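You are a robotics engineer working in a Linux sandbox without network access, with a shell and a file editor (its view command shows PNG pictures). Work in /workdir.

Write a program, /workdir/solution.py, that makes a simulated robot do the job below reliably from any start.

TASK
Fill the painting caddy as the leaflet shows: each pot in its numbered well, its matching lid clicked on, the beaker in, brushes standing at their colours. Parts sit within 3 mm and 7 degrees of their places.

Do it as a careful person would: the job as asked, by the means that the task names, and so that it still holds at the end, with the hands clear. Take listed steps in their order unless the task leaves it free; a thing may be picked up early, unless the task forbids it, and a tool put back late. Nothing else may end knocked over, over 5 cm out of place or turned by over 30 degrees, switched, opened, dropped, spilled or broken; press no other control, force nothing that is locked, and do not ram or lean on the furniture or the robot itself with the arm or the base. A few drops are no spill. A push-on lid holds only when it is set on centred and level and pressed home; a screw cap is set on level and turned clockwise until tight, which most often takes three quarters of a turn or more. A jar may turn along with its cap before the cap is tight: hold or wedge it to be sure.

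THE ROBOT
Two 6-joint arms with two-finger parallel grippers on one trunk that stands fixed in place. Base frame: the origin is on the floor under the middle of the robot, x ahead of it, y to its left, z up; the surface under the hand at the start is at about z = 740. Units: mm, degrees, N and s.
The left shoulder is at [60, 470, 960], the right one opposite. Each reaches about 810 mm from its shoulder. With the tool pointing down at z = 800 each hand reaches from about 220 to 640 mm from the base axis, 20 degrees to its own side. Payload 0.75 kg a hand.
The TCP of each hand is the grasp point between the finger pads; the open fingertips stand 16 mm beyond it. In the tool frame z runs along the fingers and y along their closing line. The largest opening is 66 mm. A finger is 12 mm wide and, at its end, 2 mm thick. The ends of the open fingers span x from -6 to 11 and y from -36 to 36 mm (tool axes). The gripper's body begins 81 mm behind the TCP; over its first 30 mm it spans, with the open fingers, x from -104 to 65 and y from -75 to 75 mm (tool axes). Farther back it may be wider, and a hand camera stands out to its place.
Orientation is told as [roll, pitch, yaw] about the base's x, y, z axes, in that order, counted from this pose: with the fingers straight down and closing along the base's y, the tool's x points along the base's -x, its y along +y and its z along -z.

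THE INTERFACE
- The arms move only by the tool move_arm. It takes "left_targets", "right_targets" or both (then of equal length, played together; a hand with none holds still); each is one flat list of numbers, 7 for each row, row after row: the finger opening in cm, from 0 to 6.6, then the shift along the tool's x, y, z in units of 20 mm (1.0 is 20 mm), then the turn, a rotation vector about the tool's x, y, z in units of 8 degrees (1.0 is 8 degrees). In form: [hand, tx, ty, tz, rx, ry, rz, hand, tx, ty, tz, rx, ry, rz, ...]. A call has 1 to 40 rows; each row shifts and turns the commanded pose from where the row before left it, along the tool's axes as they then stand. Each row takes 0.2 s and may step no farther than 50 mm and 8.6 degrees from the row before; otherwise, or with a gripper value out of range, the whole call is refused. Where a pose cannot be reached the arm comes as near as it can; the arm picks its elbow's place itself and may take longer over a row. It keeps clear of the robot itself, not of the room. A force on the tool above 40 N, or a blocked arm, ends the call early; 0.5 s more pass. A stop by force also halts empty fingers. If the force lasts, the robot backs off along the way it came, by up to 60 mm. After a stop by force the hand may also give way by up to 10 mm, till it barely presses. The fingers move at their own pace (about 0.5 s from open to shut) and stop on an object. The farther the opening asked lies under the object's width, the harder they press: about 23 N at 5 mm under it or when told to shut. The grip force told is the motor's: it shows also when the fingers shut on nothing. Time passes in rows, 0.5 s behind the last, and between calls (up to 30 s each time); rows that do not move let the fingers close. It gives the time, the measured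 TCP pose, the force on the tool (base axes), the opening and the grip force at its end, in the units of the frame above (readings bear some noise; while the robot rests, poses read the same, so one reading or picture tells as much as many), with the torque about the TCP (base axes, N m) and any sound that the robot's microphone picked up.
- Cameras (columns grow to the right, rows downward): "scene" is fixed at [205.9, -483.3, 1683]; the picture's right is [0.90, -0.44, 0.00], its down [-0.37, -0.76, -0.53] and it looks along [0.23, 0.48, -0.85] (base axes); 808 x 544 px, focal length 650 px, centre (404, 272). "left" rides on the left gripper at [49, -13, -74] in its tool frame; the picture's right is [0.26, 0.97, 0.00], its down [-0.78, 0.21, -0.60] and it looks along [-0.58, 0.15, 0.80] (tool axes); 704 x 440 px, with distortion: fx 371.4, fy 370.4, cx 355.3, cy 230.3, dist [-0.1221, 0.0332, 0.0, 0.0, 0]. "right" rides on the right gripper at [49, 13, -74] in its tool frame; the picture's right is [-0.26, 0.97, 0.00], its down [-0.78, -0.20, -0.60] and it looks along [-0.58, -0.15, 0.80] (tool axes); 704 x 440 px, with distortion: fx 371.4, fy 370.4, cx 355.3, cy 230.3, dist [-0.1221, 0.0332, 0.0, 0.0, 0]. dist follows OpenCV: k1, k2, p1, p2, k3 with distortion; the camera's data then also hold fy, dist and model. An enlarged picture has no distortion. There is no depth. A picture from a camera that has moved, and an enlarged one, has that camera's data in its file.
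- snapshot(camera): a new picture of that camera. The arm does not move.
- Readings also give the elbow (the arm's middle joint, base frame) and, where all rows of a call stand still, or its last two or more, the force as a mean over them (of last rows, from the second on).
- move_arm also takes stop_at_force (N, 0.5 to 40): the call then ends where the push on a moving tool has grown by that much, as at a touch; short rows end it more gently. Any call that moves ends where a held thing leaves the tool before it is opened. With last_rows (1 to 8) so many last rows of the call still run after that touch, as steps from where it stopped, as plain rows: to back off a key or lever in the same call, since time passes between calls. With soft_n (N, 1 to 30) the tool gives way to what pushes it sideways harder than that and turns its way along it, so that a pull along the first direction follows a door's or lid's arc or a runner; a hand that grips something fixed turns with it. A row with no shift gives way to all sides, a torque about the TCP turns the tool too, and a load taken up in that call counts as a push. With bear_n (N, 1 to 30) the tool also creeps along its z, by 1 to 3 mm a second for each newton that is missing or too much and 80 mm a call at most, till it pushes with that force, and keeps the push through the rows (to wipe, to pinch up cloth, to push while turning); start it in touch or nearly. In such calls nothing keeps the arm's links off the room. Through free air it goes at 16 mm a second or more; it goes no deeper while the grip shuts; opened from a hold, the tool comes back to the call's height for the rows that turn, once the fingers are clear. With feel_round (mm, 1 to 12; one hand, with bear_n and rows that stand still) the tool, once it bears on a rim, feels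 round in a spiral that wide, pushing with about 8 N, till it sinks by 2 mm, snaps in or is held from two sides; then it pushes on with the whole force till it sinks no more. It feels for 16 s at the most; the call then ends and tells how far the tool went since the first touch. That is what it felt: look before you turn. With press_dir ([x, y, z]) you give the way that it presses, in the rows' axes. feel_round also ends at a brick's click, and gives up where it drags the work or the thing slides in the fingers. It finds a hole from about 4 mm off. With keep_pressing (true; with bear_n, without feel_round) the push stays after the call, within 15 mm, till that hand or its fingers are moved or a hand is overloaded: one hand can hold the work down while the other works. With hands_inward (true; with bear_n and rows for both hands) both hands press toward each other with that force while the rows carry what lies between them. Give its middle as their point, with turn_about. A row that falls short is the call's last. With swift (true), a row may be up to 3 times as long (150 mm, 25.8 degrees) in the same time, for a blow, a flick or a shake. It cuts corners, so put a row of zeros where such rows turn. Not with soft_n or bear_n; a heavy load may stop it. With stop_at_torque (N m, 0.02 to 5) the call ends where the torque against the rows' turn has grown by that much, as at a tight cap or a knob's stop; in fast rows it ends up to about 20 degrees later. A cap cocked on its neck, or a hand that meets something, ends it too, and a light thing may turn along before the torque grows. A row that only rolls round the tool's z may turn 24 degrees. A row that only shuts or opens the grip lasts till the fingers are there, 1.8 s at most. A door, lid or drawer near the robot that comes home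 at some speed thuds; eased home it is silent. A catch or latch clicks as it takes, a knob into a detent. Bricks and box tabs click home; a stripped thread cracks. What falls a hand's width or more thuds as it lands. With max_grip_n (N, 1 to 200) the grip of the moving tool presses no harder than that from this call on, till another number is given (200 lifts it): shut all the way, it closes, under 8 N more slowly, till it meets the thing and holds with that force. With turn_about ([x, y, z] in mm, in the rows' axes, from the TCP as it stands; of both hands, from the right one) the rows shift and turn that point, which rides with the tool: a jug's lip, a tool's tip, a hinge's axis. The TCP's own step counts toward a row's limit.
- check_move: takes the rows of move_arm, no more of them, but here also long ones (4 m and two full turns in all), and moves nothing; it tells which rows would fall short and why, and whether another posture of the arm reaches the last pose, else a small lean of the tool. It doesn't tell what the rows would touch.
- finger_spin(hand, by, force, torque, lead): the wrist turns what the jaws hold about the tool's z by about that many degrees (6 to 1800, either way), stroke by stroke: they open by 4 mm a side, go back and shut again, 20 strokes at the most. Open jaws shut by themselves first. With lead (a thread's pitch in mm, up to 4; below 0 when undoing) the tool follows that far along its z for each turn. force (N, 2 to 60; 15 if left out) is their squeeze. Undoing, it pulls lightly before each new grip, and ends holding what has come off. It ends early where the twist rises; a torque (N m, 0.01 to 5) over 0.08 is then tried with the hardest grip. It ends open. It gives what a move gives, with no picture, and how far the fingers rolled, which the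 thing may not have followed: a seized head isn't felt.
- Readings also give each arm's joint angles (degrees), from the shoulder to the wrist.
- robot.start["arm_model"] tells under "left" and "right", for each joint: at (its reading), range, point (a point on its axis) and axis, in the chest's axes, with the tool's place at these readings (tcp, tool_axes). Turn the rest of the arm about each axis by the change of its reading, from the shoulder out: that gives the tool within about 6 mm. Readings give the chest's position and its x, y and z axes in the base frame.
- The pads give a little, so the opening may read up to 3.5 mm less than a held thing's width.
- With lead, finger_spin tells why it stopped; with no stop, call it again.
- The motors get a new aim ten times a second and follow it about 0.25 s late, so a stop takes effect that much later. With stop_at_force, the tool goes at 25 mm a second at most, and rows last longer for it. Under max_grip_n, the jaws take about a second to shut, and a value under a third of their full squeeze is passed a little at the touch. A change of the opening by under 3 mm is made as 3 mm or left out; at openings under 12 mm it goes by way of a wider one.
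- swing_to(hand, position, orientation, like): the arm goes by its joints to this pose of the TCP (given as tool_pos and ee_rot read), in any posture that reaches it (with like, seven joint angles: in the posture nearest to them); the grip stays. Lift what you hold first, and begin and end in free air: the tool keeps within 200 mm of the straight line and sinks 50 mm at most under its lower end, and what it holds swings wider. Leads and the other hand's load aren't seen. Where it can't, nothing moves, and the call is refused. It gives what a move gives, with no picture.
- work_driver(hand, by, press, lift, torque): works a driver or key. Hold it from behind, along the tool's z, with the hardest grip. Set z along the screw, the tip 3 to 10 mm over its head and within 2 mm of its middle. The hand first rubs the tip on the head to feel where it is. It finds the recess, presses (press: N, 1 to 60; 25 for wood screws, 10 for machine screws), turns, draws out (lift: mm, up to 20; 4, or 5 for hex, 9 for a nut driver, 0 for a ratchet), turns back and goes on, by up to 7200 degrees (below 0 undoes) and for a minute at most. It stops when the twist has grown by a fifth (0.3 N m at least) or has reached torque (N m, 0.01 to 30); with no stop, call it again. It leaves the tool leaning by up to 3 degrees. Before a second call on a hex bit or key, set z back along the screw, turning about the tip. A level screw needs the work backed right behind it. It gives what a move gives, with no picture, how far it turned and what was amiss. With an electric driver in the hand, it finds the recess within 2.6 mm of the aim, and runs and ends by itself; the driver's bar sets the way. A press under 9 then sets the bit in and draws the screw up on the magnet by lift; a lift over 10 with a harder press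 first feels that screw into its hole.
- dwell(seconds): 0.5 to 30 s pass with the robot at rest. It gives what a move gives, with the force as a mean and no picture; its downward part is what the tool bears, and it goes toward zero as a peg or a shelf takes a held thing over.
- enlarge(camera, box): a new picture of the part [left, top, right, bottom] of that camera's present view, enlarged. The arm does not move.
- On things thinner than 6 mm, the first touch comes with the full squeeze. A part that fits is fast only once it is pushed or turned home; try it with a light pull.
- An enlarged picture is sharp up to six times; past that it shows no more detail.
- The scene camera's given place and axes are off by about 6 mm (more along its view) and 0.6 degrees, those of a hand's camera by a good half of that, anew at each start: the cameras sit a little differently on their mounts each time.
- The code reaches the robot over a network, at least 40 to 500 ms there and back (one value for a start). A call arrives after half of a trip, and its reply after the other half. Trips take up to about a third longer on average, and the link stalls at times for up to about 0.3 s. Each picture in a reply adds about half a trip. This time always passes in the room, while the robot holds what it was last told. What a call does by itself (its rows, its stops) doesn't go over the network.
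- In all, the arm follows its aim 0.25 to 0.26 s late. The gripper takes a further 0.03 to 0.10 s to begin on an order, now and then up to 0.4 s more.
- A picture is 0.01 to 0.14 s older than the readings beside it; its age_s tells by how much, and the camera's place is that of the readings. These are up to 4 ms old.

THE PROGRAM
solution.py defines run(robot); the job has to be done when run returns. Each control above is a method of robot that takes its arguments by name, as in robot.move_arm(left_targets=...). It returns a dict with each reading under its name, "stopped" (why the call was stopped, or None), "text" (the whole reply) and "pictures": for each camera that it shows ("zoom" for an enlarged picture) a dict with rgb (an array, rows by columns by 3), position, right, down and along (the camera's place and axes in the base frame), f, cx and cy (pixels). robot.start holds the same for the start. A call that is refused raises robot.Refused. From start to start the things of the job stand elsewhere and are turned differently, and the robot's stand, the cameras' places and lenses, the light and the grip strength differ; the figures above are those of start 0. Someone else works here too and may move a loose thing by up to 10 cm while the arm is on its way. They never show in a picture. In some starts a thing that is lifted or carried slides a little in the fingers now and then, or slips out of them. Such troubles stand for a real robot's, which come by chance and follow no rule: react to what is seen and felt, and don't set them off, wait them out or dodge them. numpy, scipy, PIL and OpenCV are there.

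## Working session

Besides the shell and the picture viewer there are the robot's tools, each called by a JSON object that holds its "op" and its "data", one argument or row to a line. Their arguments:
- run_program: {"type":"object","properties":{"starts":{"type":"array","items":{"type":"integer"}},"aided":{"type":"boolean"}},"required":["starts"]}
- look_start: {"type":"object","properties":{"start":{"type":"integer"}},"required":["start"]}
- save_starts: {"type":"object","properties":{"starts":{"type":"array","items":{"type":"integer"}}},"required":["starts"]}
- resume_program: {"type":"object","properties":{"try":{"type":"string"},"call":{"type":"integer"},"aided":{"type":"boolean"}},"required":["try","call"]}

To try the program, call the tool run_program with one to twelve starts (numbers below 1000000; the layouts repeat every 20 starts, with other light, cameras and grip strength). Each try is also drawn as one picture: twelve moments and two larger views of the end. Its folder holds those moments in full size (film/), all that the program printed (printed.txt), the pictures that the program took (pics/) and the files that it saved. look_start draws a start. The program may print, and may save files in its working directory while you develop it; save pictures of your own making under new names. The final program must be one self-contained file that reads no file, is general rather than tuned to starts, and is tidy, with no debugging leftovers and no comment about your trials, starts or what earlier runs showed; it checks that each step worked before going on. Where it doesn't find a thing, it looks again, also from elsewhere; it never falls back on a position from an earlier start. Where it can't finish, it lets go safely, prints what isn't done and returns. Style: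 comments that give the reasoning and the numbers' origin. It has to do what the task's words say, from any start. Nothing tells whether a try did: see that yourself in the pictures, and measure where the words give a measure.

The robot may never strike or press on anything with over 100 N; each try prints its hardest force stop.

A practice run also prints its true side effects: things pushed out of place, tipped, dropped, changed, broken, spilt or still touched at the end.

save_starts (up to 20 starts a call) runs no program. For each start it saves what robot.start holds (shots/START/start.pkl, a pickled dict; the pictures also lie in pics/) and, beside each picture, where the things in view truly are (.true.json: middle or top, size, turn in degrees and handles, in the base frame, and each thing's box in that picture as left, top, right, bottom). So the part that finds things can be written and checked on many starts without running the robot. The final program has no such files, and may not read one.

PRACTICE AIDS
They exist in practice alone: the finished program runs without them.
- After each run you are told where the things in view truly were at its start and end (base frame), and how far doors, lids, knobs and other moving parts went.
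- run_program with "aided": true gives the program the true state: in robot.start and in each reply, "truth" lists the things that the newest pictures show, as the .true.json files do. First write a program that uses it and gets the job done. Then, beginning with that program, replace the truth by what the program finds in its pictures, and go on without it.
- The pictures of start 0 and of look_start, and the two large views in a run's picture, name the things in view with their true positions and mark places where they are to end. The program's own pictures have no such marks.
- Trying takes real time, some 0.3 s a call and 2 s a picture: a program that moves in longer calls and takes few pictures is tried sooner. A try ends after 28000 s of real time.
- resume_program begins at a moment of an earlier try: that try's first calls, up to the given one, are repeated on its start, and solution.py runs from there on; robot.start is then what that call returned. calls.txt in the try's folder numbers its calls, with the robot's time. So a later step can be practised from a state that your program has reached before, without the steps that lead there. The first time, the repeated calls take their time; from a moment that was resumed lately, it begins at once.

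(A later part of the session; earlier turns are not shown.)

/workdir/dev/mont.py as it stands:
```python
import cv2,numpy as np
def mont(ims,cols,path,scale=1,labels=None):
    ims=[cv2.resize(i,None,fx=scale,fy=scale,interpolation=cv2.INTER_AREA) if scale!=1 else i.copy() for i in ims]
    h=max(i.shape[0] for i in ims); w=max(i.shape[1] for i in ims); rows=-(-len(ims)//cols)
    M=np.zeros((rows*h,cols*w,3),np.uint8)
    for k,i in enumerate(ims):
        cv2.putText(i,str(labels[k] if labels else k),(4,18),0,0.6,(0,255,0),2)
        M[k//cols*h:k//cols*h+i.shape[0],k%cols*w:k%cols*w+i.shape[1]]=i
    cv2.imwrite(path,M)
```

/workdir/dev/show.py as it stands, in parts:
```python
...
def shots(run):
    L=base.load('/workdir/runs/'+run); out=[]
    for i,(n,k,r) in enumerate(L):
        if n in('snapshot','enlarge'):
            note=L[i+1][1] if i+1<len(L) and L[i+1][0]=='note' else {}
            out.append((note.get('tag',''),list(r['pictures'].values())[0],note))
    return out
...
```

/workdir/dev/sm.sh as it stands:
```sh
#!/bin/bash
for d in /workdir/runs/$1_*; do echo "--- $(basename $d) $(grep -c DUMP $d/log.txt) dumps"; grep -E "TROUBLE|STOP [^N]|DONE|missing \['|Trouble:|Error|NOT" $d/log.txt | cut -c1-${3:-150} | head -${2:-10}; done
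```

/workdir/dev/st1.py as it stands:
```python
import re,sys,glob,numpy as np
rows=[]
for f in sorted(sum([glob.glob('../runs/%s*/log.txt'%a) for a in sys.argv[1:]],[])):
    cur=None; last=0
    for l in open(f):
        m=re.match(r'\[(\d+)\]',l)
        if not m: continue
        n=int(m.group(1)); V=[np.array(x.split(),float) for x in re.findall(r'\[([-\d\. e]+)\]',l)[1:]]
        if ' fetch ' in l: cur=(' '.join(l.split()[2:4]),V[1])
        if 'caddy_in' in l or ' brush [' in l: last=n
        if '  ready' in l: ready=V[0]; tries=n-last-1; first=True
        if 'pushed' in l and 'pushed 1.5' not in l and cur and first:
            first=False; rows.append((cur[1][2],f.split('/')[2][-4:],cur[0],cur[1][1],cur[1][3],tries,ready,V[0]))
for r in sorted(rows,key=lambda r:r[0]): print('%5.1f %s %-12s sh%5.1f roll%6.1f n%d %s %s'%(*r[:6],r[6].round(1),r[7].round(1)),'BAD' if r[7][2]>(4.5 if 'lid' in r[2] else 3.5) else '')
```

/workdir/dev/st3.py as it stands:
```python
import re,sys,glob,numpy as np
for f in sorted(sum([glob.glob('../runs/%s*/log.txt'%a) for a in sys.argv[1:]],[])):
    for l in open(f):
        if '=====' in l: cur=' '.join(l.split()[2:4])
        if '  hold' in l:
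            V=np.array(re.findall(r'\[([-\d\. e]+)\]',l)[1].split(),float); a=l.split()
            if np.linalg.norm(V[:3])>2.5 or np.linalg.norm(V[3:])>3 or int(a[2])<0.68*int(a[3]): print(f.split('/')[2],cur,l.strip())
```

{"op": "run_program", "data": {
  "starts": [2006,2007,2008,2009,2010,2011,2012,2013,2014,2015,2016,2017]
}}

```text
start 2006: the program ran to its end; ended at 996 s after 680 calls; force stops 0; side effects: none; picture: runs/017_start2006/film.png
truly, at the start (base frame, mm): painting caddy middle [607.0, 103.0, 764.0], turned -100.0 degrees; yellow paint pot middle [561.0, 396.0, 758.0], turned -81.0 degrees; orange paint pot middle [407.0, 358.0, 758.0], turned -96.0 degrees; red paint pot middle [632.0, 527.0, 758.0], turned -57.0 degrees; pink paint pot middle [355.0, 243.0, 758.0], turned -136.0 degrees; purple paint pot middle [399.0, 478.0, 758.0], turned -78.0 degrees; blue paint pot middle [541.0, 494.0, 758.0], turned -26.0 degrees; green paint pot middle [340.0, 341.0, 758.0], turned -147.0 degrees; black paint pot middle [441.0, 294.0, 758.0], turned -118.0 degrees; rinse beaker middle [768.0, 297.0, 775.0], turned -105.0 degrees; teal class brush middle [683.0, -337.0, 756.0], turned -87.0 degrees; white class brush middle [685.0, -381.0, 756.0], turned -87.0 degrees; orange class brush middle [680.0, -292.0, 756.0], turned -87.0 degrees; yellow pot lid middle [535.0, -213.0, 745.0], turned -94.0 degrees; orange pot lid middle [657.0, -109.0, 745.0], turned -67.0 degrees; red pot lid middle [391.0, -22.0, 745.0], turned -55.0 degrees
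truly, at the end (base frame, mm): painting caddy middle [607.0, 103.0, 764.0], turned -100.0 degrees; yellow paint pot middle [671.0, 222.0, 774.0], turned -96.0 degrees; orange paint pot middle [661.0, 167.0, 774.0], turned -90.0 degrees; red paint pot middle [651.0, 112.0, 774.0], turned -77.0 degrees; pink paint pot middle [642.0, 56.0, 774.0], turned -117.0 degrees; purple paint pot middle [603.0, 234.0, 774.0], turned -102.0 degrees; blue paint pot middle [594.0, 178.0, 774.0], turned -44.0 degrees; green paint pot middle [585.0, 124.0, 774.0], turned -172.0 degrees; black paint pot middle [575.0, 69.0, 774.0], turned -145.0 degrees; rinse beaker middle [558.0, -6.0, 791.0], turned -136.0 degrees; teal class brush middle [644.0, 10.0, 836.0], turned -64.0 degrees; white class brush middle [639.0, -20.0, 836.0], turned -70.0 degrees; orange class brush middle [634.0, -49.0, 836.0], turned -39.0 degrees; yellow pot lid middle [671.0, 222.0, 790.0], turned -36.0 degrees; orange pot lid middle [661.0, 167.0, 790.0], turned -48.0 degrees; red pot lid middle [651.0, 112.0, 790.0], turned -43.0 degrees
The caddy is filled.

start 2007: the program ran to its end; ended at 1132 s after 755 calls; force stops 0; side effects: none; picture: runs/017_start2007/film.png
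truly, at the start (base frame, mm): painting caddy middle [524.0, 14.0, 764.0], turned -89.0 degrees; yellow paint pot middle [535.0, 294.0, 758.0], turned -80.0 degrees; orange paint pot middle [381.0, 339.0, 758.0], turned -136.0 degrees; red paint pot middle [602.0, 457.0, 758.0], turned -58.0 degrees; pink paint pot middle [390.0, 221.0, 758.0], turned -143.0 degrees; purple paint pot middle [440.0, 446.0, 758.0], turned -93.0 degrees; blue paint pot middle [471.0, 371.0, 758.0], turned -101.0 degrees; green paint pot middle [474.0, 279.0, 758.0], turned -114.0 degrees; black paint pot middle [660.0, 140.0, 758.0], turned -61.0 degrees; rinse beaker middle [623.0, 284.0, 775.0], turned -58.0 degrees; teal class brush middle [458.0, -417.0, 756.0], turned -95.0 degrees; white class brush middle [454.0, -460.0, 756.0], turned -95.0 degrees; orange class brush middle [462.0, -372.0, 756.0], turned -95.0 degrees; yellow pot lid middle [532.0, -285.0, 745.0], turned -103.0 degrees; orange pot lid middle [652.0, -120.0, 745.0], turned -66.0 degrees; red pot lid middle [391.0, -224.0, 745.0], turned -115.0 degrees
truly, at the end (base frame, mm): painting caddy middle [520.0, 15.0, 764.0], turned -91.0 degrees; yellow paint pot middle [564.0, 142.0, 774.0], turned -78.0 degrees; orange paint pot middle [564.0, 86.0, 774.0], turned -167.0 degrees; red paint pot middle [562.0, 30.0, 774.0], turned -100.0 degrees; pink paint pot middle [561.0, -26.0, 774.0], turned -164.0 degrees; purple paint pot middle [497.0, 144.0, 774.0], turned -125.0 degrees; blue paint pot middle [496.0, 87.0, 774.0], turned -125.0 degrees; green paint pot middle [494.0, 32.0, 774.0], turned -134.0 degrees; black paint pot middle [494.0, -24.0, 774.0], turned -82.0 degrees; rinse beaker middle [487.0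, -100.0, 791.0], turned -92.0 degrees; teal class brush middle [570.0, -72.0, 836.0], turned -39.0 degrees; white class brush middle [569.0, -102.0, 836.0], turned -85.0 degrees; orange class brush middle [569.0, -132.0, 836.0], turned -39.0 degrees; yellow pot lid middle [564.0, 142.0, 790.0], turned -49.0 degrees; orange pot lid middle [564.0, 86.0, 790.0], turned -26.0 degrees; red pot lid middle [562.0, 30.0, 790.0], turned -95.0 degrees
The caddy is filled.

start 2008: the program ran to its end; ended at 1022 s after 683 calls; force stops 0; side effects: none; picture: runs/017_start2008/film.png
truly, at the start (base frame, mm): painting caddy middle [588.0, 108.0, 764.0], turned -96.0 degrees; yellow paint pot middle [556.0, 391.0, 758.0], turned -68.0 degrees; orange paint pot middle [451.0, 460.0, 758.0], turned -96.0 degrees; red paint pot middle [634.0, 464.0, 758.0], turned -43.0 degrees; pink paint pot middle [454.0, 280.0, 758.0], turned -124.0 degrees; purple paint pot middle [553.0, 518.0, 758.0], turned -111.0 degrees; blue paint pot middle [535.0, 447.0, 758.0], turned -83.0 degrees; green paint pot middle [386.0, 264.0, 758.0], turned -103.0 degrees; black paint pot middle [475.0, 350.0, 758.0], turned -89.0 degrees; rinse beaker middle [704.0, 334.0, 775.0], turned -108.0 degrees; teal class brush middle [634.0, -327.0, 756.0], turned -67.0 degrees; white class brush middle [651.0, -368.0, 756.0], turned -67.0 degrees; orange class brush middle [616.0, -286.0, 756.0], turned -67.0 degrees; yellow pot lid middle [537.0, -175.0, 745.0], turned -74.0 degrees; orange pot lid middle [650.0, -121.0, 745.0], turned -97.0 degrees; red pot lid middle [374.0, -73.0, 745.0], turned -65.0 degrees
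truly, at the end (base frame, mm): painting caddy middle [588.0, 108.0, 764.0], turned -96.0 degrees; yellow paint pot middle [643.0, 231.0, 774.0], turned -80.0 degrees; orange paint pot middle [637.0, 175.0, 774.0], turned -106.0 degrees; red paint pot middle [632.0, 119.0, 774.0], turned -90.0 degrees; pink paint pot middle [627.0, 63.0, 774.0], turned -150.0 degrees; purple paint pot middle [575.0, 237.0, 774.0], turned -140.0 degrees; blue paint pot middle [570.0, 182.0, 774.0], turned -123.0 degrees; green paint pot middle [564.0, 126.0, 774.0], turned -120.0 degrees; black paint pot middle [559.0, 70.0, 774.0], turned -128.0 degrees; rinse beaker middle [547.0, -4.0, 791.0], turned -140.0 degrees; teal class brush middle [631.0, 17.0, 836.0], turned -35.0 degrees; white class brush middle [629.0, -12.0, 836.0], turned -67.0 degrees; orange class brush middle [626.0, -43.0, 836.0], turned -38.0 degrees; yellow pot lid middle [643.0, 231.0, 790.0], turned -19.0 degrees; orange pot lid middle [637.0, 175.0, 790.0], turned -75.0 degrees; red pot lid middle [632.0, 119.0, 790.0], turned -71.0 degrees
The caddy is filled.

start 2009: the program ran to its end; ended at 1083 s after 759 calls; force stops 0; side effects: none; picture: runs/017_start2009/film.png
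truly, at the start (base frame, mm): painting caddy middle [575.0, 106.0, 764.0], turned -114.0 degrees; yellow paint pot middle [621.0, 428.0, 758.0], turned -60.0 degrees; orange paint pot middle [410.0, 390.0, 758.0], turned -71.0 degrees; red paint pot middle [631.0, 534.0, 758.0], turned -43.0 degrees; pink paint pot middle [369.0, 211.0, 758.0], turned -153.0 degrees; purple paint pot middle [526.0, 569.0, 758.0], turned -89.0 degrees; blue paint pot middle [544.0, 457.0, 758.0], turned -59.0 degrees; green paint pot middle [426.0, 334.0, 758.0], turned -109.0 degrees; black paint pot middle [573.0, 362.0, 758.0], turned -60.0 degrees; rinse beaker middle [696.0, 393.0, 775.0], turned -99.0 degrees; teal class brush middle [483.0, -338.0, 756.0], turned -99.0 degrees; white class brush middle [477.0, -381.0, 756.0], turned -99.0 degrees; orange class brush middle [490.0, -293.0, 756.0], turned -99.0 degrees; yellow pot lid middle [532.0, -193.0, 745.0], turned -83.0 degrees; orange pot lid middle [670.0, -123.0, 745.0], turned -78.0 degrees; red pot lid middle [417.0, -119.0, 745.0], turned -121.0 degrees
truly, at the end (base frame, mm): painting caddy middle [575.0, 106.0, 764.0], turned -114.0 degrees; yellow paint pot middle [666.0, 206.0, 774.0], turned -81.0 degrees; orange paint pot middle [643.0, 154.0, 774.0], turned -87.0 degrees; red paint pot middle [621.0, 103.0, 774.0], turned -67.0 degrees; pink paint pot middle [598.0, 52.0, 774.0], turned -152.0 degrees; purple paint pot middle [604.0, 233.0, 774.0], turned -124.0 degrees; blue paint pot middle [581.0, 181.0, 774.0], turned -88.0 degrees; green paint pot middle [558.0, 130.0, 774.0], turned -108.0 degrees; black paint pot middle [536.0, 79.0, 774.0], turned -72.0 degrees; rinse beaker middle [501.0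, 11.0, 791.0], turned -138.0 degrees; teal class brush middle [588.0, 5.0, 836.0], turned -33.0 degrees; white class brush middle [576.0, -21.0, 836.0], turned -62.0 degrees; orange class brush middle [564.0, -48.0, 836.0], turned -34.0 degrees; yellow pot lid middle [666.0, 206.0, 790.0], turned -31.0 degrees; orange pot lid middle [643.0, 154.0, 790.0], turned 2.0 degrees; red pot lid middle [621.0, 103.0, 790.0], turned -111.0 degrees
The caddy is filled.

start 2010: the program ran to its end; ended at 1200 s after 736 calls; force stops 0; side effects: none; picture: runs/017_start2010/film.png
truly, at the start (base frame, mm): painting caddy middle [628.0, 90.0, 764.0], turned -91.0 degrees; yellow paint pot middle [545.0, 383.0, 758.0], turned -77.0 degrees; orange paint pot middle [443.0, 460.0, 758.0], turned -118.0 degrees; red paint pot middle [580.0, 527.0, 758.0], turned -34.0 degrees; pink paint pot middle [449.0, 217.0, 758.0], turned -127.0 degrees; purple paint pot middle [343.0, 469.0, 758.0], turned -132.0 degrees; blue paint pot middle [618.0, 450.0, 758.0], turned -84.0 degrees; green paint pot middle [450.0, 368.0, 758.0], turned -143.0 degrees; black paint pot middle [492.0, 307.0, 758.0], turned -74.0 degrees; rinse beaker middle [766.0, 301.0, 775.0], turned -98.0 degrees; teal class brush middle [560.0, -314.0, 756.0], turned -121.0 degrees; white class brush middle [538.0, -352.0, 756.0], turned -121.0 degrees; orange class brush middle [583.0, -276.0, 756.0], turned -121.0 degrees; yellow pot lid middle [503.0, -56.0, 745.0], turned -71.0 degrees; orange pot lid middle [679.0, -111.0, 745.0], turned -83.0 degrees; red pot lid middle [328.0, -35.0, 745.0], turned -84.0 degrees
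truly, at the end (base frame, mm): painting caddy middle [602.0, 101.0, 764.0], turned -105.0 degrees; yellow paint pot middle [675.0, 214.0, 774.0], turned -90.0 degrees; orange paint pot middle [661.0, 159.0, 774.0], turned -128.0 degrees; red paint pot middle [647.0, 105.0, 774.0], turned -55.0 degrees; pink paint pot middle [633.0, 52.0, 774.0], turned -146.0 degrees; purple paint pot middle [609.0, 231.0, 774.0], turned -140.0 degrees; blue paint pot middle [595.0, 177.0, 774.0], turned -96.0 degrees; green paint pot middle [581.0, 122.0, 774.0], turned -147.0 degrees; black paint pot middle [566.0, 69.0, 774.0], turned -107.0 degrees; rinse beaker middle [544.0, -5.0, 791.0], turned -128.0 degrees; teal class brush middle [631.0, 5.0, 836.0], turned -36.0 degrees; white class brush middle [623.0, -25.0, 836.0], turned -65.0 degrees; orange class brush middle [616.0, -54.0, 836.0], turned -67.0 degrees; yellow pot lid middle [675.0, 214.0, 790.0], turned -32.0 degrees; orange pot lid middle [661.0, 159.0, 790.0], turned -19.0 degrees; red pot lid middle [647.0, 105.0, 790.0], turned -38.0 degrees
The caddy is filled.

start 2011: the program ran to its end; ended at 1006 s after 672 calls; force stops 0; side effects: none; picture: runs/017_start2011/film.png
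truly, at the start (base frame, mm): painting caddy middle [605.0, 101.0, 764.0], turned -70.0 degrees; yellow paint pot middle [531.0, 386.0, 758.0], turned -78.0 degrees; orange paint pot middle [410.0, 423.0, 758.0], turned -78.0 degrees; red paint pot middle [600.0, 521.0, 758.0], turned -69.0 degrees; pink paint pot middle [394.0, 310.0, 758.0], turned -117.0 degrees; purple paint pot middle [350.0, 501.0, 758.0], turned -101.0 degrees; blue paint pot middle [679.0, 435.0, 758.0], turned -88.0 degrees; green paint pot middle [594.0, 433.0, 758.0], turned -152.0 degrees; black paint pot middle [551.0, 323.0, 758.0], turned -51.0 degrees; rinse beaker middle [644.0, 326.0, 775.0], turned -88.0 degrees; teal class brush middle [427.0, -314.0, 756.0], turned -123.0 degrees; white class brush middle [403.0, -351.0, 756.0], turned -123.0 degrees; orange class brush middle [452.0, -277.0, 756.0], turned -123.0 degrees; yellow pot lid middle [401.0, -55.0, 745.0], turned -98.0 degrees; orange pot lid middle [690.0, -117.0, 745.0], turned -86.0 degrees; red pot lid middle [345.0, -28.0, 745.0], turned -91.0 degrees
truly, at the end (base frame, mm): painting caddy middle [575.0, 88.0, 764.0], turned -81.0 degrees; yellow paint pot middle [596.0, 222.0, 774.0], turned -108.0 degrees; orange paint pot middle [606.0, 166.0, 774.0], turned -101.0 degrees; red paint pot middle [614.0, 110.0, 774.0], turned -121.0 degrees; pink paint pot middle [623.0, 56.0, 774.0], turned -143.0 degrees; black paint pot middle [556.0, 44.0, 774.0], turned -73.0 degrees; rinse beaker middle [564.0, -31.0, 791.0], turned -119.0 degrees; teal class brush middle [641.0, 11.0, 836.0], turned -38.0 degrees; white class brush middle [645.0, -18.0, 836.0], turned -68.0 degrees; orange class brush middle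 [650.0, -47.0, 836.0], turned -37.0 degrees; yellow pot lid middle [596.0, 222.0, 790.0], turned -62.0 degrees; orange pot lid middle [606.0, 166.0, 790.0], turned -37.0 degrees; red pot lid middle [614.0, 110.0, 790.0], turned -79.0 degrees; pink pot lid middle [623.0, 56.0, 790.0], turned -49.0 degrees; green pot lid middle [547.0, 100.0, 790.0], turned -71.0 degrees; black pot lid middle [556.0, 44.0, 790.0], turned -59.0 degrees
The caddy is filled.

start 2012: the program ran to its end; ended at 1068 s after 661 calls; force stops 0; side effects: none; picture: runs/017_start2012/film.png
truly, at the start (base frame, mm): painting caddy middle [559.0, 91.0, 764.0], turned -98.0 degrees; yellow paint pot middle [539.0, 377.0, 758.0], turned -45.0 degrees; orange paint pot middle [390.0, 341.0, 758.0], turned -97.0 degrees; red paint pot middle [626.0, 422.0, 758.0], turned -19.0 degrees; pink paint pot middle [380.0, 251.0, 758.0], turned -158.0 degrees; purple paint pot middle [512.0, 558.0, 758.0], turned -125.0 degrees; blue paint pot middle [499.0, 443.0, 758.0], turned -94.0 degrees; green paint pot middle [427.0, 415.0, 758.0], turned -94.0 degrees; black paint pot middle [481.0, 354.0, 758.0], turned -88.0 degrees; rinse beaker middle [709.0, 383.0, 775.0], turned -117.0 degrees; teal class brush middle [465.0, -315.0, 756.0], turned -76.0 degrees; white class brush middle [476.0, -357.0, 756.0], turned -76.0 degrees; orange class brush middle [454.0, -271.0, 756.0], turned -76.0 degrees; yellow pot lid middle [540.0, -176.0, 745.0], turned -85.0 degrees; orange pot lid middle [664.0, -115.0, 745.0], turned -90.0 degrees; red pot lid middle [334.0, -50.0, 745.0], turned -80.0 degrees
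truly, at the end (base frame, mm): painting caddy middle [558.0, 92.0, 764.0], turned -97.0 degrees; yellow paint pot middle [617.0, 213.0, 774.0], turned -74.0 degrees; orange paint pot middle [610.0, 158.0, 774.0], turned -121.0 degrees; red paint pot middle [602.0, 102.0, 774.0], turned -79.0 degrees; pink paint pot middle [595.0, 46.0, 774.0], turned -177.0 degrees; purple paint pot middle [549.0, 222.0, 774.0], turned -166.0 degrees; blue paint pot middle [542.0, 166.0, 774.0], turned -138.0 degrees; green paint pot middle [535.0, 111.0, 774.0], turned -138.0 degrees; black paint pot middle [528.0, 55.0, 774.0], turned -129.0 degrees; rinse beaker middle [514.0, -20.0, 791.0], turned -156.0 degrees; teal class brush middle [599.0, 0.0, 836.0], turned -36.0 degrees; white class brush middle [595.0, -30.0, 836.0], turned -65.0 degrees; orange class brush middle [592.0, -59.0, 836.0], turned -41.0 degrees; yellow pot lid middle [617.0, 213.0, 790.0], turned -31.0 degrees; orange pot lid middle [610.0, 158.0, 790.0], turned -54.0 degrees; red pot lid middle [602.0, 102.0, 790.0], turned -66.0 degrees
The caddy is filled.

start 2013: the program ran to its end; ended at 1231 s after 780 calls; force stops 0; side effects: none; picture: runs/017_start2013/film.png
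truly, at the start (base frame, mm): painting caddy middle [527.0, -16.0, 764.0], turned -90.0 degrees; yellow paint pot middle [568.0, 278.0, 758.0], turned -79.0 degrees; orange paint pot middle [368.0, 327.0, 758.0], turned -98.0 degrees; red paint pot middle [651.0, 404.0, 758.0], turned -85.0 degrees; pink paint pot middle [444.0, 190.0, 758.0], turned -108.0 degrees; purple paint pot middle [381.0, 441.0, 758.0], turned -67.0 degrees; blue paint pot middle [595.0, 401.0, 758.0], turned -68.0 degrees; green paint pot middle [464.0, 305.0, 758.0], turned -103.0 degrees; black paint pot middle [585.0, 190.0, 758.0], turned -104.0 degrees; rinse beaker middle [659.0, 148.0, 775.0], turned -54.0 degrees; teal class brush middle [572.0, -418.0, 756.0], turned -106.0 degrees; white class brush middle [561.0, -460.0, 756.0], turned -106.0 degrees; orange class brush middle [584.0, -375.0, 756.0], turned -106.0 degrees; yellow pot lid middle [520.0, -304.0, 745.0], turned -88.0 degrees; orange pot lid middle [648.0, -116.0, 745.0], turned -101.0 degrees; red pot lid middle [352.0, -100.0, 745.0], turned -59.0 degrees
truly, at the end (base frame, mm): painting caddy middle [514.0, 3.0, 764.0], turned -98.0 degrees; yellow paint pot middle [573.0, 124.0, 774.0], turned -93.0 degrees; orange paint pot middle [566.0, 68.0, 774.0], turned -126.0 degrees; red paint pot middle [558.0, 12.0, 774.0], turned -139.0 degrees; pink paint pot middle [550.0, -43.0, 774.0], turned -131.0 degrees; purple paint pot middle [506.0, 133.0, 774.0], turned -101.0 degrees; blue paint pot middle [499.0, 77.0, 774.0], turned -120.0 degrees; green paint pot middle [490.0, 23.0, 774.0], turned -128.0 degrees; black paint pot middle [482.0, -33.0, 774.0], turned -130.0 degrees; rinse beaker middle [468.0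, -108.0, 791.0], turned -82.0 degrees; teal class brush middle [554.0, -89.0, 836.0], turned -26.0 degrees; white class brush middle [549.0, -119.0, 836.0], turned -67.0 degrees; orange class brush middle [545.0, -148.0, 836.0], turned -41.0 degrees; yellow pot lid middle [573.0, 124.0, 790.0], turned -100.0 degrees; orange pot lid middle [566.0, 68.0, 790.0], turned -63.0 degrees; red pot lid middle [558.0, 12.0, 790.0], turned -54.0 degrees
The caddy is filled.

start 2014: the program ran to its end; ended at 983 s after 684 calls; force stops 0; side effects: none; picture: runs/017_start2014/film.png
truly, at the start (base frame, mm): painting caddy middle [598.0, 105.0, 764.0], turned -100.0 degrees; yellow paint pot middle [644.0, 426.0, 758.0], turned -58.0 degrees; orange paint pot middle [373.0, 335.0, 758.0], turned -138.0 degrees; red paint pot middle [524.0, 512.0, 758.0], turned -20.0 degrees; pink paint pot middle [402.0, 206.0, 758.0], turned -116.0 degrees; purple paint pot middle [416.0, 471.0, 758.0], turned -127.0 degrees; blue paint pot middle [584.0, 474.0, 758.0], turned -62.0 degrees; green paint pot middle [521.0, 441.0, 758.0], turned -90.0 degrees; black paint pot middle [475.0, 328.0, 758.0], turned -109.0 degrees; rinse beaker middle [600.0, 332.0, 775.0], turned -101.0 degrees; teal class brush middle [538.0, -349.0, 756.0], turned -90.0 degrees; white class brush middle [538.0, -393.0, 756.0], turned -90.0 degrees; orange class brush middle [538.0, -304.0, 756.0], turned -90.0 degrees; yellow pot lid middle [518.0, -184.0, 745.0], turned -92.0 degrees; orange pot lid middle [691.0, -120.0, 745.0], turned -93.0 degrees; red pot lid middle [362.0, -39.0, 745.0], turned -64.0 degrees
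truly, at the end (base frame, mm): painting caddy middle [598.0, 105.0, 764.0], turned -100.0 degrees; yellow paint pot middle [660.0, 224.0, 774.0], turned -46.0 degrees; orange paint pot middle [652.0, 169.0, 774.0], turned -126.0 degrees; red paint pot middle [642.0, 114.0, 774.0], turned -42.0 degrees; pink paint pot middle [633.0, 58.0, 774.0], turned -102.0 degrees; purple paint pot middle [594.0, 236.0, 774.0], turned -152.0 degrees; blue paint pot middle [585.0, 181.0, 774.0], turned -75.0 degrees; green paint pot middle [575.0, 125.0, 774.0], turned -134.0 degrees; black paint pot middle [566.0, 70.0, 774.0], turned -142.0 degrees; rinse beaker middle [549.0, -4.0, 791.0], turned -129.0 degrees; teal class brush middle [634.0, 12.0, 836.0], turned -19.0 degrees; white class brush middle [629.0, -18.0, 836.0], turned -67.0 degrees; orange class brush middle [624.0, -47.0, 836.0], turned -58.0 degrees; yellow pot lid middle [660.0, 224.0, 790.0], turned -35.0 degrees; orange pot lid middle [652.0, 169.0, 790.0], turned -73.0 degrees; red pot lid middle [642.0, 114.0, 790.0], turned -56.0 degrees
The caddy is filled.

start 2015: the program ran to its end; ended at 1148 s after 716 calls; force stops 0; side effects: none; picture: runs/017_start2015/film.png
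truly, at the start (base frame, mm): painting caddy middle [554.0, 104.0, 764.0], turned -83.0 degrees; yellow paint pot middle [546.0, 387.0, 758.0], turned -86.0 degrees; orange paint pot middle [407.0, 381.0, 758.0], turned -144.0 degrees; red paint pot middle [632.0, 538.0, 758.0], turned -26.0 degrees; pink paint pot middle [366.0, 263.0, 758.0], turned -124.0 degrees; purple paint pot middle [551.0, 534.0, 758.0], turned -118.0 degrees; blue paint pot middle [479.0, 466.0, 758.0], turned -48.0 degrees; green paint pot middle [440.0, 307.0, 758.0], turned -99.0 degrees; black paint pot middle [500.0, 319.0, 758.0], turned -99.0 degrees; rinse beaker middle [631.0, 369.0, 775.0], turned -55.0 degrees; teal class brush middle [588.0, -309.0, 756.0], turned -103.0 degrees; white class brush middle [579.0, -352.0, 756.0], turned -103.0 degrees; orange class brush middle [598.0, -265.0, 756.0], turned -103.0 degrees; yellow pot lid middle [418.0, -49.0, 745.0], turned -101.0 degrees; orange pot lid middle [666.0, -116.0, 745.0], turned -92.0 degrees; red pot lid middle [344.0, -50.0, 745.0], turned -65.0 degrees
truly, at the end (base frame, mm): painting caddy middle [554.0, 104.0, 764.0], turned -83.0 degrees; yellow paint pot middle [580.0, 236.0, 774.0], turned -115.0 degrees; orange paint pot middle [587.0, 180.0, 774.0], turned -162.0 degrees; red paint pot middle [594.0, 125.0, 774.0], turned -67.0 degrees; pink paint pot middle [600.0, 70.0, 774.0], turned -139.0 degrees; purple paint pot middle [513.0, 227.0, 774.0], turned -150.0 degrees; blue paint pot middle [520.0, 172.0, 774.0], turned -97.0 degrees; black paint pot middle [533.0, 61.0, 774.0], turned -129.0 degrees; rinse beaker middle [538.0, -14.0, 791.0], turned -91.0 degrees; teal class brush middle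 [616.0, 25.0, 836.0], turned -33.0 degrees; white class brush middle [620.0, -5.0, 836.0], turned -47.0 degrees; orange class brush middle [624.0, -35.0, 836.0], turned -69.0 degrees; yellow pot lid middle [580.0, 236.0, 790.0], turned -69.0 degrees; orange pot lid middle [587.0, 180.0, 790.0], turned -44.0 degrees; red pot lid middle [594.0, 125.0, 790.0], turned -36.0 degrees; pink pot lid middle [600.0, 70.0, 790.0], turned -89.0 degrees
The caddy is filled.

start 2016: the program ran to its end; ended at 1002 s after 685 calls; force stops 0; side effects: none; picture: runs/017_start2016/film.png
truly, at the start (base frame, mm): painting caddy middle [569.0, 96.0, 764.0], turned -103.0 degrees; yellow paint pot middle [619.0, 431.0, 758.0], turned -43.0 degrees; orange paint pot middle [401.0, 364.0, 758.0], turned -104.0 degrees; red paint pot middle [584.0, 524.0, 758.0], turned -35.0 degrees; pink paint pot middle [392.0, 267.0, 758.0], turned -121.0 degrees; purple paint pot middle [359.0, 519.0, 758.0], turned -95.0 degrees; blue paint pot middle [459.0, 449.0, 758.0], turned -59.0 degrees; green paint pot middle [456.0, 373.0, 758.0], turned -90.0 degrees; black paint pot middle [530.0, 348.0, 758.0], turned -99.0 degrees; rinse beaker middle [767.0, 347.0, 775.0], turned -68.0 degrees; teal class brush middle [590.0, -326.0, 756.0], turned -93.0 degrees; white class brush middle [588.0, -370.0, 756.0], turned -93.0 degrees; orange class brush middle [592.0, -281.0, 756.0], turned -93.0 degrees; yellow pot lid middle [536.0, -215.0, 745.0], turned -70.0 degrees; orange pot lid middle [668.0, -128.0, 745.0], turned -97.0 degrees; red pot lid middle [376.0, -63.0, 745.0], turned -94.0 degrees
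truly, at the end (base frame, mm): painting caddy middle [569.0, 96.0, 764.0], turned -103.0 degrees; yellow paint pot middle [640.0, 211.0, 774.0], turned -63.0 degrees; orange paint pot middle [627.0, 156.0, 774.0], turned -103.0 degrees; red paint pot middle [614.0, 101.0, 774.0], turned -59.0 degrees; pink paint pot middle [601.0, 47.0, 774.0], turned -158.0 degrees; purple paint pot middle [574.0, 227.0, 774.0], turned -131.0 degrees; blue paint pot middle [561.0, 172.0, 774.0], turned -72.0 degrees; green paint pot middle [548.0, 117.0, 774.0], turned -126.0 degrees; black paint pot middle [535.0, 63.0, 774.0], turned -138.0 degrees; rinse beaker middle [514.0, -11.0, 791.0], turned -105.0 degrees; teal class brush middle [600.0, 1.0, 836.0], turned -13.0 degrees; white class brush middle [594.0, -29.0, 836.0], turned -36.0 degrees; orange class brush middle [587.0, -58.0, 836.0], turned -39.0 degrees; yellow pot lid middle [640.0, 211.0, 790.0], turned -43.0 degrees; orange pot lid middle [627.0, 156.0, 790.0], turned -62.0 degrees; red pot lid middle [614.0, 101.0, 790.0], turned -99.0 degrees
The caddy is filled.

start 2017: the program ran to its end; ended at 1071 s after 679 calls; force stops 0; side effects: none; picture: runs/017_start2017/film.png
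truly, at the start (base frame, mm): painting caddy middle [577.0, 86.0, 764.0], turned -87.0 degrees; yellow paint pot middle [557.0, 388.0, 758.0], turned -51.0 degrees; orange paint pot middle [432.0, 444.0, 758.0], turned -76.0 degrees; red paint pot middle [595.0, 538.0, 758.0], turned -18.0 degrees; pink paint pot middle [389.0, 277.0, 758.0], turned -138.0 degrees; purple paint pot middle [466.0, 508.0, 758.0], turned -79.0 degrees; blue paint pot middle [534.0, 462.0, 758.0], turned -72.0 degrees; green paint pot middle [455.0, 349.0, 758.0], turned -114.0 degrees; black paint pot middle [452.0, 236.0, 758.0], turned -108.0 degrees; rinse beaker middle [761.0, 356.0, 775.0], turned -63.0 degrees; teal class brush middle [558.0, -319.0, 756.0], turned -90.0 degrees; white class brush middle [557.0, -363.0, 756.0], turned -90.0 degrees; orange class brush middle [558.0, -274.0, 756.0], turned -90.0 degrees; yellow pot lid middle [514.0, -210.0, 745.0], turned -96.0 degrees; orange pot lid middle [674.0, -130.0, 745.0], turned -86.0 degrees; red pot lid middle [401.0, -128.0, 745.0], turned -106.0 degrees
truly, at the end (base frame, mm): painting caddy middle [577.0, 86.0, 764.0], turned -87.0 degrees; yellow paint pot middle [612.0, 216.0, 774.0], turned -66.0 degrees; orange paint pot middle [615.0, 160.0, 774.0], turned -115.0 degrees; red paint pot middle [619.0, 105.0, 774.0], turned -75.0 degrees; pink paint pot middle [622.0, 48.0, 774.0], turned -159.0 degrees; purple paint pot middle [544.0, 212.0, 774.0], turned -141.0 degrees; blue paint pot middle [547.0, 157.0, 774.0], turned -103.0 degrees; green paint pot middle [551.0, 100.0, 774.0], turned -133.0 degrees; black paint pot middle [553.0, 45.0, 774.0], turned -122.0 degrees; rinse beaker middle [555.0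, -31.0, 791.0], turned -100.0 degrees; teal class brush middle [635.0, 4.0, 836.0], turned -5.0 degrees; white class brush middle [637.0, -26.0, 836.0], turned -71.0 degrees; orange class brush middle [639.0, -56.0, 836.0], turned -44.0 degrees; yellow pot lid middle [612.0, 216.0, 790.0], turned -72.0 degrees; orange pot lid middle [615.0, 160.0, 790.0], turned -38.0 degrees; red pot lid middle [619.0, 105.0, 790.0], turned -106.0 degrees
The caddy is filled.
```

```bash
cd /workdir/dev; ./sm.sh 017 12 140; python3 st3.py 017; python3 st1.py 017 | grep -c BAD; python3 st1.py 017 | wc -l; grep -h -A1 "pushed 5" ../runs/017*/log.txt | grep "pushed 5" | cut -c1-80; ls ../runs/017_start2006 ../runs/017_start2006/film
```

```text
--- 017_start2006 21 dumps
[680] DONE []
--- 017_start2007 21 dumps
[755] DONE []
--- 017_start2008 21 dumps
[683] DONE []
--- 017_start2009 21 dumps
[612] TROUBLE out of reach
[670] TROUBLE the teal brush is not to be seen
[759] DONE []
--- 017_start2010 21 dumps
[169] TROUBLE out of reach
[736] DONE []
--- 017_start2011 21 dumps
[672] DONE []
--- 017_start2012 21 dumps
[661] DONE []
--- 017_start2013 21 dumps
[509] TROUBLE the fingers do not get to their place
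[780] DONE []
--- 017_start2014 21 dumps
[83] TROUBLE out of reach
[684] DONE []
--- 017_start2015 21 dumps
[653] TROUBLE the fingers do not get to their place
[716] DONE []
--- 017_start2016 21 dumps
[685] DONE []
--- 017_start2017 21 dumps
[679] DONE []
017_start2006 orange pot [88]   hold 57 90 -3 -16 [ 0.63  0.07 -0.62  0.35  0.25 -0.  ] 30.7
017_start2006 blue pot [199]   hold 54 86 -3 -16 [ 0.7  -0.27 -1.56 -0.22  1.09 -0.  ] 30.4
017_start2006 teal brush [557]   hold 36 42 0 0 [ 1.87  0.31 -2.16  0.19 -0.92 -0.  ] 11.6
017_start2006 orange brush [647]   hold 39 41 0 0 [ 3.35  1.54 -0.12 -0.22 -0.27  0.  ] 11.6
017_start2007 black pot [287]   hold 75 85 -3 0 [ 1.64 -1.49  2.54  0.12 -0.37 -0.  ] 30.3
017_start2008 teal brush [555]   hold 37 41 0 0 [1.78 0.88 1.92 0.03 1.6  0.  ] 11.5
017_start2009 yellow pot [80]   hold 50 83 -3 -16 [-0.34  0.22 -0.65  0.45  1.33  0.  ] 30.4
017_start2009 teal brush [599]   hold 55 63 0 0 [ 0.93  0.1  -0.93  1.86 -2.52  0.  ] 11.4
017_start2013 red pot [190]   hold 85 90 0 0 [ 0.01  0.88 -2.38  1.07 -0.57  0.  ] 30.4
017_start2013 blue pot [264]   hold 77 87 0 0 [ 0.59 -1.1  -3.91 -0.4  -0.07  0.  ] 30.4
017_start2013 black lid [606]   hold 53 56 3 0 [-0.17 -0.55 -4.48  0.08 -0.21  0.  ] 34.6
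017_start2013 orange brush [756]   hold 51 61 0 0 [ 2.06  1.    1.89  0.36 -0.65 -0.  ] 11.4
017_start2014 pink pot [147]   hold 73 87 3 0 [-0.55  0.57 -4.46  1.09  0.96 -0.  ] 30.5
017_start2014 teal brush [591]   hold 31 49 -3 -16 [-0.31 -1.31 -1.02  0.54 -0.17 -0.  ] 11.3
017_start2015 yellow lid [240]   hold 51 54 0 0 [ 2.42 -1.05  0.92 -0.67 -0.68  0.  ] 35.2
017_start2015 teal brush [574]   hold 30 33 10 0 [ 0.85  0.05 -9.68  3.72 -2.58 -0.  ] 11.4
017_start2015 white brush [620]   hold 31 33 0 0 [ 1.24  2.06  2.   -0.69  1.27  0.  ] 11.4
017_start2016 teal brush [575]   hold 34 41 0 0 [ 2.18  0.97  0.95 -0.23  0.68  0.  ] 11.3
017_start2016 orange brush [653]   hold 37 41 0 0 [2.11 1.32 2.38 0.17 2.27 0.  ] 11.3
017_start2017 yellow pot [58]   hold 55 83 -3 -16 [-0.34 -0.04  0.05 -0.6   0.13 -0.  ] 30.5
017_start2017 black pot [234]   hold 71 86 3 0 [-0.34  0.47 -2.49  0.36 -0.05 -0.  ] 30.5
017_start2017 orange lid [300]   hold 46 52 -3 0 [ 0.52  0.63  2.71  0.25  0.05 -0.  ] 35.1
017_start2017 pink lid [387]   hold 50 51 0 0 [ 1.49 -1.67  1.25 -0.61 -1.08 -0.  ] 34.8
017_start2017 white brush [618]   hold 27 44 -3 -16 [ 0.34  2.01  0.89  0.53  1.12 -0.  ] 11.3
18
252
[66]   pushed 5 [ 1.73 -0.54  5.66] [-14.    6.3  10.4] 30.7 False
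[152]   pushed 5 [ 1.5  -0.58  5.53] [-12.3   8.8  10.3] 30.4 False
[183]   pushed 5 [-0.91  0.15 -4.6 ] [ 2.8 -0.6  3.4] 30.4 False
[165]   pushed 5 [ 0.61 -0.08  5.33] [-16.8  15.6  13.9] 30.3 False
[174]   pushed 5 [ 1.22 -0.12  5.92] [-15.3  15.3  14. ] 30.3 False
[185]   pushed 5 [ 0.79 -0.48  5.92] [-14.2  11.8  12.3] 30.3 False
[226]   pushed 5 [-0.21  0.39 -4.34] [-0.5 -0.9  2.8] 30.3 False
[90]   pushed 5 [0.04 0.06 1.95] [-8.4  5.4  2.6] 30.5 False
[186]   pushed 5 [-0.58  0.59 -4.04] [-3.2  1.4  2.7] 30.5 False
[245]   pushed 5 [-0.7   0.66 -4.51] [-6.7  5.8  3. ] 30.4 False
[730]   pushed 5 [2.12 2.59 4.77] [-1.8 -1.9  9.5] 11.4 False
[67]   pushed 5 [-1.68  0.77 -6.16] [-1.6  1.5  3.1] 30.4 False
[140]   pushed 5 [ 1.89 -1.2   5.57] [ 2.4  0.5 13.5] 30.4 False
[103]   pushed 5 [-1.25  0.65 -5.69] [ 2.7 -1.7  3.4] 30.5 False
[158]   pushed 5 [-1.43  0.62 -3.91] [-7.2  5.3  3.6] 30.5 False
[69]   pushed 5 [-0.38  0.61 -6.87] [ 0.  -0.4  5. ] 30.2 False
../runs/017_start2006:
black_lid.job
black_pot.job
blue_lid.job
blue_pot.job
calls.txt
film
film.png
green_lid.job
green_pot.job
log.pkl
log.txt
orange_brush.job
orange_lid.job
orange_pot.job
pics
pink_lid.job
pink_pot.job
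printed.txt
purple_lid.job
purple_pot.job
red_lid.job
red_pot.job
solution.py
survey.job
teal_brush.job
white_beaker.job
white_brush.job
yellow_lid.job
yellow_pot.job

../runs/017_start2006/film:
00_0s.png
01_37s.png
02_77s.png
03_119s.png
04_169s.png
05_238s.png
06_331s.png
07_458s.png
08_635s.png
09_744s.png
10_869s.png
11_996s.png
```

```bash
cd /workdir/dev; cat > ends.py <<'E'
"""montage of the last inspection pictures of each start of a run"""
import sys,glob,base,cv2,show
from mont import mont
S=[]
for d in sorted(glob.glob('../runs/%s_*'%sys.argv[1])):
    run=d.split('/')[-1]; L=[s for s in show.shots(run) if 'inspect' in s[0]]
    if L: S.append((run[-4:],base.img(L[-2][1])))
mont([cv2.resize(s[1],(704,440),interpolation=cv2.INTER_AREA) for s in S],4,'/workdir/tmp/m.png',0.56,[s[0] for s in S])
E
python3 ends.py 017; p(){ awk -F'[][]' -v a=$2 -v b=$3 '$2>=a && $2<=b' ../runs/017_start$1/log.txt | cut -c1-190; echo; }; p 2009 596 690; p 2010 160 176; p 2014 74 86; p 2013 500 512; p 2015 645 655
```

```text
[596]   shut [ 0.27  0.75 -0.27] 11.4
[599]   hold 55 63 0 0 [ 0.93  0.1  -0.93  1.86 -2.52  0.  ] 11.4
[602]   caddy_in 144 168 [ 0.17  0.73 -0.29 -0.06  0.   -0.02]
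[604]   caddy_in 163 196 [-0.13 -0.98  0.22 -0.21  0.1   0.06]
[604]   brush 119 122 [-2.94 -2.3   3.38 -1.27  2.09  0.01] 0
[606]   ready [-0.27 -0.1  -0.21]
[607]   pushed 1 [-1.32 -1.68 -4.15] [-3.1 -2.2  2.2] 11.4 False
[608]   pushed 3 [1.59 2.32 1.02] [-9.5 -8.2  5.3] 11.2 False
[612] HEARD None STOP None ["right hand out of reach, approached as far as the arm can: row 2 (row 2: the arm can't take that pose from this posture; short by 8.0 mm and 2.0 degrees)"]
[612] TROUBLE out of reach
[618] ===== teal brush
[651]   seen white brush [ 401.62 -370.29  754.92] 107 112 344 [ 0.08 -0.18 -0.1 ]
[670] TROUBLE the teal brush is not to be seen
[673] ===== teal brush
[675]   caddy_in 133 137 [ 0.08 -0.17  0.27 -0.07  0.08  0.03]
[675]   check teal brush 71 79 [ 1.47 -1.27 -1.67  0.29  0.7  -0.  ] teal
[675] DUMP teal_brush
[675] ===== white brush
[678]   seen white brush [ 401.66 -370.62  756.41] 83 97 194 [ 0.04 -0.34  1.49]
[680]   hover 62 74 [-1.85  1.16 -0.36  0.01  0.04  0.01]
[680] fetch white brush True [ 7.6  54.4  65.61  8.02 89.   13.98] [40.87 46.33 78.53 -0.   -4.86  0.  ]
[682]   close 63 76 [-0.11 -0.26 -0.27 -0.   -0.01 -0.02] white
[686]   shut [-0.07  0.04  0.9 ] 11.4
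[689]   hold 52 62 0 0 [ 1.04  0.59  0.17  0.34 -0.53 -0.  ] 11.4

[161]   ready [ 0.44  0.84 -0.04]
[162]   pushed 1 [-0.63  0.93 -0.48] [-10.    5.3   2.6] 30.4 False
[163]   pushed 3 [-0.15 -0.34  0.05] [-4.8  3.9  5.7] 30.4 False
[164]   caddy_in 47 52 [ 0.21 -0.58 -0.23 -0.1  -0.21  0.09]
[168]   caddy_in 68 74 [ 0.94 -0.6   1.01 -0.14 -0.33 -0.07]
[168]   check orange pot 74 76 [-0.64 -0.38  0.58 -0.22 -0.45 -0.  ] orange
[168] DUMP orange_pot
[168] ===== red pot
[169] HEARD None STOP None ["left hand out of reach, approached as far as the arm can: row 11 (row 11: the arm can't take that pose from this posture; short by 17.0 mm and 2.0 degrees)"]
[169] TROUBLE out of reach
[172] ===== red pot
[174]   hover 92 106 [-1.9  -0.82  1.13] red
[174] fetch red pot [  6.31  33.11 112.19   0.    -5.3   -0.  ] [-35.51  58.05  55.77  24.18  29.89 -35.65]
[176]   close 100 105 [-0.33 -0.07 -0.05 -0.07 -0.12  0.  ] red

[75]   ready [-0.54 -0.11 -0.33]
[76]   pushed 1 [-0.39 -0.03 -1.57] [-13.1   6.5   2.1] 30.5 False
[77]   pushed 3 [0.48 0.38 0.47] [ 2.5 -2.2  4.3] 30.5 False
[78]   caddy_in 43 51 [-0.01  0.58 -0.19  0.06 -0.02 -0.04]
[82]   caddy_in 73 76 [ 0.06  0.43 -0.1  -0.04 -0.11 -0.04]
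[82]   check yellow pot 73 76 [-0.1   0.07  0.   -0.12 -0.4  -0.  ] yellow
[82] DUMP yellow_pot
[82] ===== orange pot
[83] HEARD None STOP None ["left hand out of reach, approached as far as the arm can: row 10 (row 10: the arm can't take that pose from this posture; short by 20.0 mm and 1.0 degrees)"]
[83] TROUBLE out of reach
[86] ===== orange pot

[503]   hover 69 71 [ 0.38  1.52 -0.72] purple
[503] fetch purple lid [-50.14  43.32  84.54   0.    38.14  -0.  ] [-37.24  42.88  75.24   0.    47.88  -0.  ]
[505]   close 64 70 [-0.03  0.06 -0.08 -0.01  0.03 -0.  ] purple
[509] TROUBLE the fingers do not get to their place
[512] ===== purple lid

[645]   seen orange brush [ 514.62 -249.12  756.77] 97 109 194 [-1.09  0.33 -0.33]
[647]   hover 58 70 [-2.8   1.47 -0.52  0.05  0.22  0.2 ]
[647] fetch orange brush False [19.58 66.82 34.08  2.65 83.36 31.37] [ 35.    35.2  100.28   0.    49.52  -0.  ]
[649]   close 56 73 [-0.93 -0.03 -0.46  0.02  0.09  0.04] orange
[653] TROUBLE the fingers do not get to their place
```

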